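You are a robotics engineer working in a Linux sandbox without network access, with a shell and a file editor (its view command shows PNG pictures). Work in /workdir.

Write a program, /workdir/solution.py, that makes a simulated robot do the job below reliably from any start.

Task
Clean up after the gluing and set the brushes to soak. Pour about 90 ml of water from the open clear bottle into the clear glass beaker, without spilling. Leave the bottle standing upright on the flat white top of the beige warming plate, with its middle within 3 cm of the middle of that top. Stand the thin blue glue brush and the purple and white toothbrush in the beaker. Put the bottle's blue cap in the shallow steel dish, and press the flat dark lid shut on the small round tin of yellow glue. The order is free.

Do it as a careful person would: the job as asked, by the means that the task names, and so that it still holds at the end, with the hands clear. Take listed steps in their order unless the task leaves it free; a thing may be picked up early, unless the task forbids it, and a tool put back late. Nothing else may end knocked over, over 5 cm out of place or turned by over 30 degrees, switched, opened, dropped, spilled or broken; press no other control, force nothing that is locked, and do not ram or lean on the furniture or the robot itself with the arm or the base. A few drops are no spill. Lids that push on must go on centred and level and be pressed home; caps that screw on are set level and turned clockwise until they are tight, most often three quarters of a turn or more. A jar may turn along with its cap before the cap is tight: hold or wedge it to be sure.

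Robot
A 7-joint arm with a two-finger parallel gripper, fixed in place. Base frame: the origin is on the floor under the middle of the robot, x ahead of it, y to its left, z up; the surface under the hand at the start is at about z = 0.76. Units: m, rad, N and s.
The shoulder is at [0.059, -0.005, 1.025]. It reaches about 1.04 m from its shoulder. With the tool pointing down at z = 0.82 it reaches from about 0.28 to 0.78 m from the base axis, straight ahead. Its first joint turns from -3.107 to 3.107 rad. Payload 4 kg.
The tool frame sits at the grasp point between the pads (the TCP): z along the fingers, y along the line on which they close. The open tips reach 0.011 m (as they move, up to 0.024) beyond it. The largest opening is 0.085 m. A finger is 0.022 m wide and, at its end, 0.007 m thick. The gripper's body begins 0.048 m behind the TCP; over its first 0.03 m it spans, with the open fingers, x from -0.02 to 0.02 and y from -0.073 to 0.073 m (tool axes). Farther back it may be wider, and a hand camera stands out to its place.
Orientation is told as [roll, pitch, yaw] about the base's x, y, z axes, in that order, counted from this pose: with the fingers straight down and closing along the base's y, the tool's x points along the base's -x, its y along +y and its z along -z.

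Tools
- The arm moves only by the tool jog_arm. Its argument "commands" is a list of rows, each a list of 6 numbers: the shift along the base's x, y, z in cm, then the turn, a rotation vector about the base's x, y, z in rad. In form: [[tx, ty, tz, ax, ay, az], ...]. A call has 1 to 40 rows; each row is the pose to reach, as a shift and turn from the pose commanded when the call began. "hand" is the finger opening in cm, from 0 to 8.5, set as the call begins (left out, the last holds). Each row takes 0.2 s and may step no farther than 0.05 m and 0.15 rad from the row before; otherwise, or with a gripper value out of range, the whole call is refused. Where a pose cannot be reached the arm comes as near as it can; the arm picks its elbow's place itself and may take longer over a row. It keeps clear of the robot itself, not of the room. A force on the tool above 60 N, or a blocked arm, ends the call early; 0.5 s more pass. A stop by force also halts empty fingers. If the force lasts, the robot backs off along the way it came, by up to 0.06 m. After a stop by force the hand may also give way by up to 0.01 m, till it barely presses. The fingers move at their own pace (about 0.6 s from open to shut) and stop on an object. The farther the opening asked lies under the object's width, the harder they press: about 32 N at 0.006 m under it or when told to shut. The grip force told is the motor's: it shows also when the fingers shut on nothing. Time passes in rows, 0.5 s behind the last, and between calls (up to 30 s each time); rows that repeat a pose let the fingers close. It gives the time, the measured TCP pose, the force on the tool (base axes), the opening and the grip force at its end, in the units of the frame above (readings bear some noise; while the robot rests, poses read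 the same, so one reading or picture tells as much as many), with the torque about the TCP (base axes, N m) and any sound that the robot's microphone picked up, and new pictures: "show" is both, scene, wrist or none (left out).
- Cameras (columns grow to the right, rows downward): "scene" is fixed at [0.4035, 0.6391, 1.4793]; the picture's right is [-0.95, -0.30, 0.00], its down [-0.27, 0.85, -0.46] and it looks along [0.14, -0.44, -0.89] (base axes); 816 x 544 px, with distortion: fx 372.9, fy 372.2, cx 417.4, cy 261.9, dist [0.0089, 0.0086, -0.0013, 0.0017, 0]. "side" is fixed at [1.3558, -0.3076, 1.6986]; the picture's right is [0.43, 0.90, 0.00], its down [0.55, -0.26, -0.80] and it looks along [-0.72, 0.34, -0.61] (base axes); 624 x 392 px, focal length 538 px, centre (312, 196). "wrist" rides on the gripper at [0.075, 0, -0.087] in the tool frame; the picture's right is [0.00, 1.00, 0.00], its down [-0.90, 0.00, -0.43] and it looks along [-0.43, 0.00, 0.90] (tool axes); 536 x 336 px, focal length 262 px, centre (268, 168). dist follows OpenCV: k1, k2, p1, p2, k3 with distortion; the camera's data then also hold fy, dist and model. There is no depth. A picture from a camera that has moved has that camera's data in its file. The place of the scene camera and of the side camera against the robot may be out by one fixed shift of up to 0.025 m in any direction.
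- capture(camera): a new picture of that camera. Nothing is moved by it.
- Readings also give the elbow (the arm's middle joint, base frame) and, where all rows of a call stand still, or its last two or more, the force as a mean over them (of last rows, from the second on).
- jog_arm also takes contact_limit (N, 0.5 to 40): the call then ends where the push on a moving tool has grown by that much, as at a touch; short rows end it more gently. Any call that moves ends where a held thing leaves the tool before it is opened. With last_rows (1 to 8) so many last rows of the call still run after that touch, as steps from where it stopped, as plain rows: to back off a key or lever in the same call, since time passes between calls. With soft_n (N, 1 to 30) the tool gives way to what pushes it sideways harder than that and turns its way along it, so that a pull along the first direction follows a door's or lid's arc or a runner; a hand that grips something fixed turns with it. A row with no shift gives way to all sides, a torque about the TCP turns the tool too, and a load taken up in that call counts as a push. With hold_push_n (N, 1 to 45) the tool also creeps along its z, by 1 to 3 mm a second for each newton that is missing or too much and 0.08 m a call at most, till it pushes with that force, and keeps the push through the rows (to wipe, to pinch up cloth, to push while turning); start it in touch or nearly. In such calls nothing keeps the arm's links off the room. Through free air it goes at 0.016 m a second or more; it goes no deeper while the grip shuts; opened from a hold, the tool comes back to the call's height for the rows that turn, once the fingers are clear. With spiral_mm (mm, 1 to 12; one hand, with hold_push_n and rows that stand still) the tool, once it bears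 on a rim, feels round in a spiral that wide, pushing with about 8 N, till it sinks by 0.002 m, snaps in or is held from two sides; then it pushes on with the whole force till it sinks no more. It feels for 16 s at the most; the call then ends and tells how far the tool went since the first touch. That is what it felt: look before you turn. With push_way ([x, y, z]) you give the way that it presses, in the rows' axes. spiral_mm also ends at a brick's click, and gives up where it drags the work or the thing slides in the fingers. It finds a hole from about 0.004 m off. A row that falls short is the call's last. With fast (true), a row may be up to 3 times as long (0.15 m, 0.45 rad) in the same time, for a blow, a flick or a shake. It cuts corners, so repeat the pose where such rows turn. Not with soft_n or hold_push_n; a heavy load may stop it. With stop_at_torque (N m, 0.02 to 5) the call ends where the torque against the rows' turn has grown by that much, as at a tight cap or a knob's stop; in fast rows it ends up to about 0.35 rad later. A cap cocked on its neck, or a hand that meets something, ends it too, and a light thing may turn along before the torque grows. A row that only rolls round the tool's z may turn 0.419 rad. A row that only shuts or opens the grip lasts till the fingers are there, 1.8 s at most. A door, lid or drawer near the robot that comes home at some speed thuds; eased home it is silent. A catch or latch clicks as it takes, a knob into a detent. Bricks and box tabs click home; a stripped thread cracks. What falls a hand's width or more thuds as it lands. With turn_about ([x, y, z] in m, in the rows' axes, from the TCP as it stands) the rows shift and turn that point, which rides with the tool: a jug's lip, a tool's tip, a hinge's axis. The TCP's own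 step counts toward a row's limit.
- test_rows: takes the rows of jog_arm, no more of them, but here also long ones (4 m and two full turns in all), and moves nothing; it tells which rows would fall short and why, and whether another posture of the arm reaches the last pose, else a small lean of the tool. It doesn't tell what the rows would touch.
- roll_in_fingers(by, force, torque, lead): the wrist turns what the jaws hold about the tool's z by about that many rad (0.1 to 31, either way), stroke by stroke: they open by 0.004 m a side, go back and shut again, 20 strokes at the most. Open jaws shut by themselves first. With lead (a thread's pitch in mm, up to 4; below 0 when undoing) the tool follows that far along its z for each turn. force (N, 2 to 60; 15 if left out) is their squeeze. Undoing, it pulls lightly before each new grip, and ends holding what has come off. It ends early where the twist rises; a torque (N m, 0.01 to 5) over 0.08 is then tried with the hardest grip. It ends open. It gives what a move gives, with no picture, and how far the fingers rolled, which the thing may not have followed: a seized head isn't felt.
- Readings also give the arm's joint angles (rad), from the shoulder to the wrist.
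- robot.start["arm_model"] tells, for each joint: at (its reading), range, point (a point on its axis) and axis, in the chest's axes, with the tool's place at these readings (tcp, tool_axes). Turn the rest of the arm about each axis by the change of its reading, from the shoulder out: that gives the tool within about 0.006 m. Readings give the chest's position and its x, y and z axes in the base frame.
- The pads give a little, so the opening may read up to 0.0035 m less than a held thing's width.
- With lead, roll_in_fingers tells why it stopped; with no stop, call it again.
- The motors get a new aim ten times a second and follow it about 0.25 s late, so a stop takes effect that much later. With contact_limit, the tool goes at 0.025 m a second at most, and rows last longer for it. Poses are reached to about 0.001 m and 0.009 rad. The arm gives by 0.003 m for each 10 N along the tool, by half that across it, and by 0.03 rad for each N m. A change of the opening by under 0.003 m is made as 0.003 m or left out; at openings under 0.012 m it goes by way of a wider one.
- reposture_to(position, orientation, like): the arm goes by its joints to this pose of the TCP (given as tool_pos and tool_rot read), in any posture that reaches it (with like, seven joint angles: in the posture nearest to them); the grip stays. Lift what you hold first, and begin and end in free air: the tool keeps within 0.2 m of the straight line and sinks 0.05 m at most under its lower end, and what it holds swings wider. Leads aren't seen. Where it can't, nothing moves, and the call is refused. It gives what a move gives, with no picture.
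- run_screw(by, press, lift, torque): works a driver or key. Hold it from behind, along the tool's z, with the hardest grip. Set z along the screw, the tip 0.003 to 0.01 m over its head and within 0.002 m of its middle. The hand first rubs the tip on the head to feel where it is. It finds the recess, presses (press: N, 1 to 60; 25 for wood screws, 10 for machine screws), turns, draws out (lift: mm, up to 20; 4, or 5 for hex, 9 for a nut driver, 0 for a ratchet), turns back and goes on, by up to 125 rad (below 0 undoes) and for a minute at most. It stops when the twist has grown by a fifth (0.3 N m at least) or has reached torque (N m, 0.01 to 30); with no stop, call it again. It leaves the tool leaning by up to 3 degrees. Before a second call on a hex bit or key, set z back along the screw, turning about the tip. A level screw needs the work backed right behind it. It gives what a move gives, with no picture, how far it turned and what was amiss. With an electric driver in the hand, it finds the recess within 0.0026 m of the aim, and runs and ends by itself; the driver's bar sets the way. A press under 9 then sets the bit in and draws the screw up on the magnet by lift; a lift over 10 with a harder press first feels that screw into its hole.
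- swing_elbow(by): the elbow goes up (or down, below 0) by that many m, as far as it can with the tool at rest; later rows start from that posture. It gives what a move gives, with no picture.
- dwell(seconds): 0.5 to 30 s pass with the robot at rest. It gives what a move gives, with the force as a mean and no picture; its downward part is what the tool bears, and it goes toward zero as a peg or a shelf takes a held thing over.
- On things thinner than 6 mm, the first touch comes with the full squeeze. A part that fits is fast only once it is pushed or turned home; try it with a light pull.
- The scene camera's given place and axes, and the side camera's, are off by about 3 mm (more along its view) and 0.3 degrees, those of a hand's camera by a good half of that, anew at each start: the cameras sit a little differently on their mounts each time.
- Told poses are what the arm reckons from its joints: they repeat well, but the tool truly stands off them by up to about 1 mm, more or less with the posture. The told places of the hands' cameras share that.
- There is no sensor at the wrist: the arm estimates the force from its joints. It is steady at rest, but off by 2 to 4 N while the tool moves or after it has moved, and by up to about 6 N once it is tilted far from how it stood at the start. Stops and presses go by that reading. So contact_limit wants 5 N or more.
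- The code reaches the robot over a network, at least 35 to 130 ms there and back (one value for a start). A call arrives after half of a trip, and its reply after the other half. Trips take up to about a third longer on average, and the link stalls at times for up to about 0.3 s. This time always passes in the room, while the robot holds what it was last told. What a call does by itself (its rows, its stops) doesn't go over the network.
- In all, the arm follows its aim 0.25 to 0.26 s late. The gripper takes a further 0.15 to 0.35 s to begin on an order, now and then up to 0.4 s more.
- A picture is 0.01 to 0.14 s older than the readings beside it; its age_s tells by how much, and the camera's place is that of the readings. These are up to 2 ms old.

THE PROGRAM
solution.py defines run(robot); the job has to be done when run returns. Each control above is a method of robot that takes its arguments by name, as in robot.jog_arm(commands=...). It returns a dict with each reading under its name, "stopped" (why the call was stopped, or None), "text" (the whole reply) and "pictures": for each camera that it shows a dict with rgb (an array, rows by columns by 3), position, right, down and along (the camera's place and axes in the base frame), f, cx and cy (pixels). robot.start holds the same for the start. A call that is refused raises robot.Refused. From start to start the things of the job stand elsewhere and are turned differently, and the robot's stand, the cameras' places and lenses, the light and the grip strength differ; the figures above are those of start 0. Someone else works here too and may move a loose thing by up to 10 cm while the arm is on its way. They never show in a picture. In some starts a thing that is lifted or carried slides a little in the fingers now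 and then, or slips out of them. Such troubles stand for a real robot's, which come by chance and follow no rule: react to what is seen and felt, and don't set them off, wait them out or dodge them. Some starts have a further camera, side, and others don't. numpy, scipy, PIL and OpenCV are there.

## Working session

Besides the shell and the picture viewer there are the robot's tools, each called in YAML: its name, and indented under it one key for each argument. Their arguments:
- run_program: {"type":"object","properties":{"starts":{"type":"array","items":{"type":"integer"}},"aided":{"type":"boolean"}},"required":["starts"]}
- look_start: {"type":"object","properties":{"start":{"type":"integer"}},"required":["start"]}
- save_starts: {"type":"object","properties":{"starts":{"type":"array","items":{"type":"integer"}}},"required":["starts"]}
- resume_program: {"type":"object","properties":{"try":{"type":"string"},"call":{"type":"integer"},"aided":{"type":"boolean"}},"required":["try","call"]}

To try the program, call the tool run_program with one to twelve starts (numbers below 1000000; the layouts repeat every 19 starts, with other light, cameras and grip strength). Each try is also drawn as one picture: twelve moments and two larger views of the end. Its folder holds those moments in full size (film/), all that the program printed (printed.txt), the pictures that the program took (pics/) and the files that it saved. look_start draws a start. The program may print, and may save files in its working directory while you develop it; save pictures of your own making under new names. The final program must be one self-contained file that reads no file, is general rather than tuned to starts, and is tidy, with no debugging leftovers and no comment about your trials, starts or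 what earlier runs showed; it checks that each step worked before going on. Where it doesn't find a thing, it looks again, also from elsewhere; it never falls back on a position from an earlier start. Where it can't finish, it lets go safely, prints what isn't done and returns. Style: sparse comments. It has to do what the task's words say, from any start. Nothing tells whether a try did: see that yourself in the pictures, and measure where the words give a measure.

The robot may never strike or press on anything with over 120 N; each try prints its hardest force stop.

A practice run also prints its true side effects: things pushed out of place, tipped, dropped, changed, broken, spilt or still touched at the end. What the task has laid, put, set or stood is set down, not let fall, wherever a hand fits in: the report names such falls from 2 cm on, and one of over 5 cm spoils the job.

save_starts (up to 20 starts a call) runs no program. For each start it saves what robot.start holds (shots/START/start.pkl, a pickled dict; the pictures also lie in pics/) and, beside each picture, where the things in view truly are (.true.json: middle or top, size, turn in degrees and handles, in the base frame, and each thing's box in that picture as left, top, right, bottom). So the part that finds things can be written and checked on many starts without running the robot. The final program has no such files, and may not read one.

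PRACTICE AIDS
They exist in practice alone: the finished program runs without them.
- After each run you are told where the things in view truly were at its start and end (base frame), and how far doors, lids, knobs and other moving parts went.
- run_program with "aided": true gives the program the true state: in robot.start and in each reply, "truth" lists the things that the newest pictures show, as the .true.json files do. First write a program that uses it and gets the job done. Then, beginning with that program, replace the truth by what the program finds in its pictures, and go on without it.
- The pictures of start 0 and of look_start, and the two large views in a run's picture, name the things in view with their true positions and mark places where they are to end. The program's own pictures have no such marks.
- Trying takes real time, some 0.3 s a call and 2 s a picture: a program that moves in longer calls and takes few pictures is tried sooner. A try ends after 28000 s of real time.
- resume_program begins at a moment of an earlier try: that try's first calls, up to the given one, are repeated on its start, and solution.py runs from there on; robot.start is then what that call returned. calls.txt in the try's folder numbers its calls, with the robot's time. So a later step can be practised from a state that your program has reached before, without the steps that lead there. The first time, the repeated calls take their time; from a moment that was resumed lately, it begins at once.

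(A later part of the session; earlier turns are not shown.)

```bash
cd /workdir && cat src/d_find.py
```

```text
# ---------------------------------------------------------------- finding things

def ramp(value, low, high):
    return np.clip((value - low) / (high - low), 0, 1)


def blue(r, g, b):
    return ramp((b - g) / (b + 30), 0.08, 0.24) * ramp(g - r, -5, 5)


def purple(r, g, b):
    return ramp((np.minimum(r, b) - g) / (b + 30), 0.05, 0.18) * ramp(b - r, -10, 10)


def yellow(r, g, b):
    return ramp((g - b) / (g + 30), 0.12, 0.26)


def dull(r, g, b):
    return ramp((np.maximum(r, b) - np.minimum(r, b)) / (g + 30), 0.26, 0.16) * ramp(g, 200, 140)


def pale(r, g, b):
    return ramp(np.minimum(r, b), 90, 150)


Round = namedtuple("Round", "radius height rings colour least")
Stick = namedtuple("Stick", "length handle width colour")

# Rings are (radius, height, weight). Lengths of a stick count from the end of its handle.
ROUND = {
    "pot": Round(0.041, 0.098, [(0.0395, 0.095, 0.6), (0.0405, 0.005, 0.4)], None, 0.42),
    "dispenser": Round(0.03, 0.093, [(0.0235, 0.089, 1.0)], None, 0.5),
    "cap": Round(0.0235, 0.026, [(0.0235, 0.026, 1.0)], blue, 0.35),
    "tin": Round(0.03, 0.02, [(0.028, 0.018, 1.0)], yellow, 0.35),
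    "lid": Round(0.0315, 0.008, [(0.0318, 0.0065, 1.0)], dull, 0.4),
    "dish": Round(0.051, 0.028, [(0.0505, 0.026, 0.5), (0.042, 0.008, 0.5)], None, 0.35),
    "bottle": Round(0.035, 0.136, [(0.0155, 0.136, 0.3), (0.0184, 0.136, 0.3), (0.034, 0.088, 0.25), (0.0175, 0.112, 0.15)],
                    None, 0.3),
    "beaker": Round(0.037, 0.095, [(0.0335, 0.094, 0.75), (0.033, 0.001, 0.25)], None, 0.22),
}
STICK = {"glue brush": Stick(0.138, 0.1, 0.011, blue), "toothbrush": Stick(0.181, 0.104, 0.013, purple)}
MOUTH = (0.0155, 0.0184)
PLATE_HALF, PLATE_HEIGHT, PLATE_LEAST = np.array([0.1, 0.055]), 0.074, 0.3


def colour_map(views, patch, colour, height):
    """How much of the colour the views agree on at each cell of a level plane."""
    total, count = np.zeros(patch.shape, np.float32), np.zeros(patch.shape, np.float32)
    for view in views:
        total += view.flat(colour(*np.moveaxis(view.rgb, -1, 0)) * view.free, patch, height)
        count += view.flat(view.free, patch, height)
    return total / np.maximum(count, 0.5)


def round_score(views, patch, kind, lift=0.0):
    score = 0
    for radius, height, weight in kind.rings:
        total, count = ring_votes(views, patch, radius, height + lift)
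        score = score + weight * total / np.maximum(count + min(0.15 * (len(views) - 1), 0.7), 0.75)
    if kind.colour:
        disc = np.ones((int(1.2 * kind.radius / patch.cell),) * 2, np.float32)
        score = score * ramp(spread(colour_map(views, patch, kind.colour, kind.height + lift), disc / disc.size), -0.1, 0.5)
    return score


def turned_axes(cell, angle, half):
    size = int(np.hypot(*half) / cell) + 2
    x, y = np.mgrid[-size:size + 1, -size:size + 1] * cell
    return x * np.cos(angle) + y * np.sin(angle), y * np.cos(angle) - x * np.sin(angle)


def side_kernels(cell, angle, half, band):
    """For each side of a turned rectangle, the mean just inside it less the mean just outside."""
    u, v = turned_axes(cell, angle, half + band)
    for out, along, (a, b) in (u, v, half), (-u, v, half), (v, u, half[::-1]), (-v, u, half[::-1]):
        kernel = (a - out) * np.exp(-((a - out) / band) ** 2) * (np.abs(along) < b - band)
        yield np.float32(2 * kernel / np.abs(kernel).sum())


def bar_kernel(cell, angle, inner, outer):
    """Mean over a turned rectangle, and over the frame between it and a larger one."""
    u, v = np.abs(turned_axes(cell, angle, outer))
    core, whole = (ramp(a - u, -cell / 2, cell / 2) * ramp(b - v, -cell / 2, cell / 2) for a, b in (inner, outer))
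    return (core / core.sum()).astype(np.float32), ((whole - core) / (whole - core).sum()).astype(np.float32)


def best_bar(patch, inside, around, inner, outer, angles):
    found = []
    for angle in angles:
        core, frame = bar_kernel(patch.cell, angle, inner, outer)
        xy, score = patch.peak(spread(inside, core) + spread(around, frame))
        found.append((score, angle, xy))
    return max(found, key=lambda f: f[0])


def find_bar(patch, maps, inner, outer):
    """Score, angle and middle of a rectangle: first roughly, then on a finer grid."""
    _, angle, xy = best_bar(patch, *maps(patch), inner, outer, np.arange(0, np.pi, 0.09))
    near = Patch.around(xy, outer[0] + 0.02, patch.cell / 2)
    return best_bar(near, *maps(near), inner, outer, angle + np.arange(-0.07, 0.071, 0.01))


def find_stick(views, patch, kind, before=0.0):
    """Score, end of the handle and the bearing from there to the bristles (as `before` if the ends aren't in view)."""
    def maps(where):
        share = colour_map(views, where, kind.colour, 0.008)
        bridge = cv2.getStructuringElement(cv2.MORPH_ELLIPSE, (int(0.005 / where.cell) * 2 + 1,) * 2)
        return cv2.morphologyEx(share, cv2.MORPH_CLOSE, bridge), -share

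    inner = np.array([kind.handle, kind.width]) / 2
    score, angle, xy = find_bar(patch, maps, inner, inner + [0.01, 0.006])

    def neck_contrast(way):
        along, across = np.meshgrid(inner[0] + np.arange(0.004, 0.036, 0.002), [0, -0.012, 0.012])
        points = at_height(xy, 0.008) + along[..., None] * heading(way) + across[..., None] * heading(way + np.pi / 2)
        colours = [v.at(v.rgb, points) for v in views if v.at(v.free, points).min() > 0.5]
        return np.median([np.minimum(norm(c[0] - c[1]), norm(c[0] - c[2])).mean() for c in colours]) if colours else np.nan

    ends = np.array([neck_contrast(angle), neck_contrast(angle + np.pi)])
    angle += np.pi * (np.cos(angle - before) < 0 if np.isnan(ends).any() else np.argmax(ends))
    return score, xy - inner[0] * heading(angle)[:2], angle


def find_rolled(views, patch, kind):
    """Score, bearing of the axis and middle of a round thing that lies on its side."""
    def maps(where):
        share = colour_map(views, where, kind.colour, 1.4 * kind.radius) ** 2
        return share, -share

    inner = np.array([kind.height / 2, kind.radius])
    return find_bar(patch, maps, inner, inner + 0.008)


def find_standing(views, xy, kind):
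    """Score and points along a stick that stands in the beaker at `xy` and leans on its rim."""
    way, aside, back = grid(np.arange(72) * np.pi / 36, np.linspace(-0.024, 0.024, 7), np.linspace(-0.026, 0.028, 10))
    inside = np.hypot(aside, back) < 0.03
    tip = (at_height(xy, 0.005) + aside[:, None] * heading(way + np.pi / 2) - back[:, None] * heading(way))[inside]
    axis = unit(at_height(xy, 0.097) + 0.029 * heading(way[inside]) - tip)
    points = tip[:, None] + np.linspace(0, kind.length, 24)[:, None] * axis[:, None]
    handle = points[:, int(24 * (1 - kind.handle / kind.length)) + 1:]
    total = 0
    for view in views:
        share = cv2.morphologyEx(kind.colour(*np.moveaxis(view.rgb, -1, 0)), cv2.MORPH_CLOSE, np.ones((7, 7)))
        total = total + view.at(cv2.GaussianBlur(share, (0, 0), 2.0), handle).mean(1)
    return total.max() / len(views), points[np.argmax(total)]


def find_plate(views, patch):
    """Score, bearing and middle of the pale rectangle that has a darker and warmer frame all round."""
    top, light, cold = (colour_map(views, patch, colour, PLATE_HEIGHT) for colour in
                        (pale, lambda r, g, b: np.log(b + 30), lambda r, g, b: np.log((b + 30) / (g + 30))))
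    found = []
    for angle in np.arange(48) * np.pi / 48:
        sides = list(side_kernels(patch.cell, angle, PLATE_HALF, 0.006))
        darker = ramp(np.min([spread(light, side) for side in sides], 0), 0, 0.4)
        warmer = np.mean([ramp(spread(cold, side), 0, 0.04) for side in sides], 0)
        xy, score = patch.peak(darker * warmer * spread(top, bar_kernel(patch.cell, angle, PLATE_HALF, PLATE_HALF + 0.01)[0]) ** 3)
        found.append((score, angle, xy))
    return max(found, key=lambda f: f[0])


def height_map(views, patch, tallest=0.2):
    """Height at which the views agree on the texture of each cell, unless its rays are better explained elsewhere."""
    textures = []
    for view in views:
        grey = np.log(view.rgb.mean(-1) + 20)
        detail = cv2.GaussianBlur(grey, (0, 0), 1.0) - cv2.GaussianBlur(grey, (0, 0), 3.0)
        free = cv2.erode(view.free, np.ones((7, 7)))
        detail = detail / np.sqrt(cv2.GaussianBlur(detail ** 2, (0, 0), 3.0) + 0.035 ** 2) * free
        textures.append(np.dstack([detail, detail ** 2, free]))
    best, heights = np.zeros(patch.shape, np.float32), np.zeros(patch.shape, np.float32)
    for height in np.arange(0, tallest, 0.004):
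        total, power, count = cv2.split(sum(v.flat(t, patch, height) for v, t in zip(views, textures)))
        pairs, square = (cv2.GaussianBlur(a, (0, 0), 2.0) for a in (total ** 2 - power, count * (count - 1)))
        agreement = pairs / (square + 5)
        heights[agreement > best] = height
        best = np.maximum(best, agreement)
    sure = best > 0.2
    points, score, votes = np.c_[patch.places()[sure], TABLE + heights[sure]], best[sure], np.zeros(sure.sum())
    for view in views:
        column, row = np.round(view.pixels(points)).astype(int).T
        inside = (column >= 0) & (column < view.free.shape[1]) & (row >= 0) & (row < view.free.shape[0])
        pixel, strongest = (row[inside], column[inside]), np.zeros_like(view.free)
        np.maximum.at(strongest, pixel, score[inside])
        first = score[inside] > 0.7 * cv2.dilate(strongest, np.ones((5, 5)))[pixel]
        votes[inside] += view.free[pixel] * (first - 0.5)
    sure[sure] = votes > 0
    return heights * sure


def find_wall(views, patch, heights):
    """Middle, facing, half length and top of the tall straight board, followed along its top for as long as its colour lasts."""
    points, tops = patch.places()[heights > 0.14], heights[heights > 0.14]
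    if len(points) < 60:
        return None
    trials = [(a, np.histogram(points @ heading(a)[:2], np.arange(-1.5, 1.5, 0.004))) for a in np.arange(-1.57, 1.57, 0.02)]
    angle, (counts, edges) = max(trials, key=lambda t: ndimage.uniform_filter1d(t[1][0] * 1.0, 3).max())
    across, along = heading(angle)[:2], heading(angle + np.pi / 2)[:2]
    offset = edges[np.argmax(ndimage.uniform_filter1d(counts * 1.0, 3))] + 0.002
    own = np.abs(points @ across - offset) < 0.012
    offset -= np.sign(offset) * 0.006
    top, sure = np.median(tops[own]), points[own] @ along
    steps = np.arange(-1.0, 1.0, 0.005)
    line_points = np.c_[offset * across + steps[:, None] * along, np.full(len(steps), TABLE + top - 0.008)]
    colours = np.array([v.at(v.rgb, line_points) for v in views]) + 10
    seen = np.array([v.at(v.free, line_points) > 0.99 for v in views])
    hues = colours / colours.sum(-1, keepdims=True)
    known = np.abs(steps[:, None] - sure).min(1) < 0.005
    alike = (norm(hues - np.median(hues[seen & known], 0)) < 0.05) & seen
    goes_on = ndimage.uniform_filter1d((alike.sum(0) + 0.1) / (seen.sum(0) + 0.1), 7) > 0.5
    parts, _ = ndimage.label(goes_on | known)
    span = steps[np.isin(parts, parts[np.searchsorted(steps, np.percentile(sure, [10, 30, 50, 70, 90]))]) & (parts > 0)]
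    return offset * across + (span.min() + span.max()) / 2 * along, angle, np.ptp(span) / 2, top


def filled(heights, cell, bridge):
    """Closes the outlines in a height map to solid shapes and drops specks."""
    solid, link = np.zeros_like(heights), np.ones((int(bridge / cell),) * 2)
    for level in np.arange(0.014, heights.max(), 0.008):
        tall = heights > level
        parts, _ = ndimage.label(cv2.dilate(tall.astype(np.uint8), link))
        for n, box in enumerate(ndimage.find_objects(parts), 1):
            cells = np.argwhere(tall[box] & (parts[box] == n)) + [box[0].start, box[1].start]
            if len(cells) * cell ** 2 > 6e-5:
                cv2.fillConvexPoly(solid, cv2.convexHull(cells[:, ::-1].astype(np.int32)), float(level) + 0.006)
    return solid


def fixtures(views, patch, movable, near):
    """Heights of all that stands about, but for the `movable` circles. The board is sought at x under `near`."""
    heights, places = height_map(views, patch), patch.places()
    apart = np.min([norm(places - xy) - radius for xy, radius in movable], 0)
    heights[apart < 0.012] = 0
    wall = find_wall(views, patch, heights * (places[..., 0] < near))
    if wall is None:
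        return filled(heights, patch.cell, 0.02)
    middle, angle, half, top = wall
    ahead, aside = (places - middle) @ heading(angle)[:2], np.abs((places - middle) @ heading(angle + np.pi / 2)[:2])
    board = (ahead < 0.006) & (ahead > -0.03) & (aside < half + 0.015)
    sockets = (ahead > 0) & (ahead < 0.042) & (aside < half - 0.015)
    plugs = filled(np.minimum(heights, top) * sockets * (ahead > 0.012), patch.cell, 0.005)
    return np.max([filled(heights * (ahead > 0.045), patch.cell, 0.02), board * (top + 0.028), plugs,
                   sockets * (apart > 0.04) * (top - 0.02)], 0)


# ---------------------------------------------------------------- close measuring

def circle(radius, height, count=48):
    return radius * heading(np.arange(count) * 2 * np.pi / count) + height * UP


def placed(pose, points):
    return pose[0] + points @ pose[1].T


def silhouette(view, pose, radius, height):
    """Outline of a low cylinder: its foot where the wall faces the camera, else its top."""
    foot = placed(pose, circle(radius, 0.0, 72))
    facing = ((foot - pose[0]) * (view.position - foot)).sum(-1) > 0
    return foot + np.where(facing, 0.0, height)[:, None] * pose[1][:, 2]


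def normals(curve):
    return unit(np.gradient(curve, axis=-2))[..., ::-1] * [1, -1]


def trace(view, outline, spreads, reaches):
    """Offsets, each about within its spread, that lay curves on edges; and the share of the curves that do."""
    offsets, share = np.zeros(len(spreads)), 0.0
    for reach in reaches:
        pixels = view.pixels(outline(offsets))
        normal = normals(pixels)
        steps = np.arange(-reach, reach + 0.01, 0.2)
        samples = pixels[..., None, :] + steps[:, None] * normal[..., None, :]
        step = 0.8 * normal[..., None, :]
        edge = norm(view.sample(view.rgb, samples + step) - view.sample(view.rgb, samples - step))
        edge = ndimage.gaussian_filter1d(ndimage.uniform_filter1d(edge, 3, -2), 3.0, -1)
        goal = (pixels * normal).sum(-1) + steps[edge.argmax(-1)]
        seen = view.sample(view.free, samples).min(-1) > 0.99
        weight = seen * ramp(edge.max(-1) - edge.min(-1), 2, 14)

        def misses(trial):
            return (view.pixels(outline(trial)) * normal).sum(-1) - goal

        offsets = optimize.least_squares(lambda t: np.r_[(weight * misses(t)).ravel(), 0.5 * t / spreads], offsets,
                                         x_scale=spreads, loss="cauchy", f_scale=0.12 * reach + 0.2).x
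        share = ((weight > 0.2) & (np.abs(misses(offsets)) < 0.8)).sum() / max(seen.sum(), 20)
    return offsets, share


def lock_on(view, outline, trials):
    """The trial whose outline lies best on edges."""
    pixels = view.pixels(np.array([outline(trial) for trial in trials]))
    step, soft = 3 * normals(pixels), cv2.GaussianBlur(view.rgb, (0, 0), 1.5)
    edge = ramp(norm(view.sample(soft, pixels + step) - view.sample(soft, pixels - step)), 3, 25)
    return trials[np.argmax((edge * view.sample(view.free, pixels)).reshape(len(trials), -1).sum(1))]


def mount_error(views):
    """How far the camera sits off its told place, in the tool's axes, by the edges of the pads in the mean of the views."""
    picture, pose, gap = views[0].shot
    mean = View(dict(picture, rgb=np.mean([view.rgb for view in views], 0)), pose, gap)
    mean.free[:] = 1
    ends = np.array([[(7, 0.1, 0), (-7, 0.1, 0)], [(-11, 0.1, -5), (-11, 0.1, -34)], [(10.9, 1.55, -4), (10.9, 1.55, -34)],
                     [(10.9, 6.75, -12), (10.9, 6.75, -34)], [(10.9, 2.5, -37.4), (10.9, 5.8, -37.4)]]) / 1000
    edges = np.linspace(ends[:, 0], ends[:, 1], 16, axis=1) + [0, gap / 2, tip_reach(gap)]

    def outline(offsets):
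        return placed(pose, np.r_[edges, edges * [1, -1, 1]] - offsets @ CAMERA_AXES)

    aside = np.linspace(-0.005, 0.005, 11)
    rough = lock_on(mean, outline, np.stack(grid(aside, aside, np.linspace(-0.012, 0.012, 13)), -1))
    more, share = trace(mean, lambda o: outline(rough + o), np.array([0.003, 0.003, 0.006]), (3, 2, 1.6))
    return (rough + more) @ CAMERA_AXES * (share > 0.6)


def fit_lid(view, tool, held):
    """How the lid truly sits in the fingers; None if it isn't seen."""
    def outline(offsets):
        return silhouette(view, compose(tool, (held[0] + offsets, held[1])), *ROUND["lid"][:2])

    shifts = np.stack(grid(np.linspace(-0.02, 0.02, 21), [0.0], np.linspace(-0.014, 0.014, 15)), -1)
    fits = []
    for rough in np.zeros(3), lock_on(view, outline, shifts):
        more, share = trace(view, lambda o: outline(rough + o), np.array([0.003, 0.001, 0.002]), (6, 4, 2, 1.6))
        fits.append((share - 5 * norm(rough + more), rough + more))
    merit, offsets = max(fits, key=lambda f: f[0])
    return (held[0] + offsets, held[1]) if merit > 0.4 else None


def fit_bottle(view, tool, held):
    """How the bottle truly sits in the fingers, by the dark ring of its mouth; None if that isn't seen."""
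    mouth = placed(held, ROUND["bottle"].height * UP)
    grey = np.log(cv2.GaussianBlur(view.rgb.mean(-1), (0, 0), 1.0) + 10)

    def rings(offsets, radii):
        points = np.concatenate([circle(radius, 0.0) for radius in radii]) @ flipped(about_y(offsets[..., 3]) @ held[1])
        points = placed(tool, points + (mouth + offsets[..., :3] @ CAMERA_AXES)[..., None, :])
        return points.reshape(offsets.shape[:-1] + (len(radii), -1, 3))

    def merit(trials, margin):
        levels = view.at(grey, rings(trials, np.add.outer(MOUTH, [-margin, margin]).ravel()))
        darkness = np.tanh((levels[:, [0, 3]] - levels[:, [1, 2]]) / 0.15).mean((1, 2))
        at_pads = trials[:, :3] @ CAMERA_AXES + mouth - about_y(trials[:, 3]) @ mouth
        return darkness - 8 * norm(at_pads) - 0.15 * np.abs(trials[:, 3])

    along, across, aside, angle = grid(np.arange(-10, 4) * 0.003, np.arange(-3, 4) * 0.004, [-0.001, 0, 0.001],
                                       np.arange(-40, 26) * 0.018)
    axes = np.array([held[1][:, 2], np.cross([0, 1, 0], held[1][:, 2]), [0, 1, 0]])
    trials = np.c_[(about_y(angle) @ mouth - mouth + np.c_[along, across, aside] @ axes) @ CAMERA_AXES.T, angle]
    trials = trials[np.argsort(-merit(trials, 0.0008))[:8]]
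    steps = np.array([0.001, 0.001, 0.003, 0.1]) * np.stack(grid(*[np.arange(-2, 3)] * 4), -1)
    for scale, margin in (0.4, 0.0005), (0.15, 0.0003):
        trials = (trials[:, None] + scale * steps).reshape(-1, 4)
        trials = trials[np.argsort(-merit(trials, margin))[:3]]
    more, _ = trace(view, lambda o: rings(trials[0] + o, MOUTH), np.array([0.001, 0.001, 0.002, 0.05]), (2.4, 1.6))
    offsets = trials[0] + more
    shift, spin = offsets[:3] @ CAMERA_AXES, about_y(offsets[3])
    moved, still = merit(np.array([offsets, np.zeros(4)]), 0.0005)
    if max(moved, still) < 0.3:
        return None
    if moved < still + 0.1 or norm(np.cross(shift, unit(mouth - CAMERA_AT))) < 0.002:
        return held
    return mouth + shift + spin @ (held[0] - mouth), spin @ held[1]


def fit_ring(view, xy, radius, height):
    """Middle of a level ring, more exactly."""
    offsets, share = trace(view, lambda o: at_height(xy + o[:2], 0.0) + circle(radius + o[2], height, 72),
                           np.full(3, 0.002), (2.4, 1.6, 1.6))
    return xy + offsets[:2] if share > 0.4 else xy


# ---------------------------------------------------------------- water

BORE, BEAKER_WALL, BEAKER_FLOOR = 0.0326, 0.0345, 0.002
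LIP = np.array([0.018, 0.0, 0.136])
TILTS = np.arange(0.7, 1.91, 0.01)


def volume_left(tilt):
    """The ml that the bottle keeps at this tilt."""
    x, z = grid(np.arange(-0.03275, 0.033, 0.0005), np.arange(0.00325, 0.136, 0.0005))
    width = 2 * np.sqrt(np.maximum(np.interp(z, [0.088, 0.112], [0.033, 0.0155]) ** 2 - x ** 2, 0))
    weir = max(h * np.cos(tilt) - 0.0155 * np.sin(tilt) for h in (0.112, 0.136)) + 0.001
    return 0.25 * (width * ramp(weir - z * np.cos(tilt) + x * np.sin(tilt), -0.0005, 0.0005)).sum()


VOLUMES = np.array([volume_left(tilt) for tilt in TILTS])


def volume_at(tilt):
    return float(np.interp(tilt, TILTS, VOLUMES))


def tilt_for(left):
    return float(np.interp(-left, -VOLUMES, TILTS))


def bottle_over(xy, head, tilt):
    """Pose of the bottle with its lip over the middle of the beaker and its wall clear of the rim."""
    down = np.linspace(0, LIP[2], 273)
    out = np.interp(down, [0.024, 0.048], [0.002, 0.017])
    spare = np.interp(tilt, [0.6, 1.3], [0.022, 0.0])
    over = down * np.sin(tilt) - out * np.cos(tilt) < 0.044 + spare
    drop = max((down * np.cos(tilt) + out * np.sin(tilt))[over].max(), 0.007)
    frame = about_z(head) @ about_y(tilt)
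    return at_height(xy, ROUND["beaker"].height + drop + 0.008 + spare) - apply(frame, LIP), frame


def exposed_like(view, other):
    return view.rgb * np.median((other.rgb + 5) / (view.rgb + 5), (0, 1))


def stirring(first, second, lip):
    """How far the change between two views below the lip stands out from their noise."""
    change = norm(cv2.GaussianBlur(second.rgb - exposed_like(first, second), (0, 0), 1.5))
    aside = unit(np.cross(lip - first.position, UP))
    across, down = np.meshgrid(np.linspace(-0.008, 0.008, 41), np.linspace(-0.001, 0.03, 61))
    near = first.at(change, lip + across[..., None] * aside - down[..., None] * UP)
    return np.percentile(near, 97) / (np.median(change) + 0.5)


def rim_seen(view, xy):
    """True if the beaker's rim, or the part of it that is in view, lies there."""
    patch = Patch.around(xy, 0.042, 0.001)
    total, count = ring_votes([view], patch, *ROUND["beaker"].rings[0][:2])
    return (total / np.maximum(count, 0.25))[norm(patch.places() - xy) < 0.007].max() > 0.35


def beaker_middle(views, xy, way):
    """The beaker's place along the way of sight, more exactly, by the dark line of its near rim."""
    trials = at_height(xy, ROUND["beaker"].height) + np.linspace(-0.003, 0.003, 61)[:, None] * heading(way)
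    arc, darkness = heading(way + np.linspace(-1.1, 1.1, 61)), 0
    for view in views:
        grey = np.log(cv2.GaussianBlur(view.rgb.mean(-1), (0, 0), 0.7) + 10)
        inner, rim, outer = (view.at(grey, trials[:, None] - (BEAKER_WALL + off) * arc) for off in (-0.002, 0, 0.002))
        darkness = darkness + np.tanh((np.minimum(inner, outer) - rim) / 0.15).mean(1)
    return trials[np.argmax(darkness), :2]


def gauge(before, after, xy, least):
    """The ml in the beaker, by how far up its far wall the picture has changed since it held `least`."""
    amounts, way = np.arange(least, 180.0, 0.5), bearing(at_height(xy, 0.0) - after.position)
    levels = at_height(beaker_middle([before, after], xy, way), BEAKER_FLOOR + amounts * 1e-6 / (np.pi * BORE ** 2))
    points, old = levels[:, None] + BEAKER_WALL * heading(way + np.linspace(-0.9, 0.9, 61)), exposed_like(before, after)
    change = norm(ndimage.gaussian_filter(after.at(after.rgb, points) - before.at(old, points), (1, 1.5, 0), mode="nearest"))
    texture = before.at(cv2.GaussianBlur(norm(cv2.morphologyEx(old, cv2.MORPH_GRADIENT, np.ones((3, 3)))), (0, 0), 1.0), points)
    trust = 1 / (1 + (texture / 40) ** 2)
    wet = (trust * (ramp(change - 0.15 * texture, 4, 14) - 0.5)).sum(1) / (trust.sum(1) + 3)
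    return float(amounts[np.argmax(np.cumsum(wet))])
```

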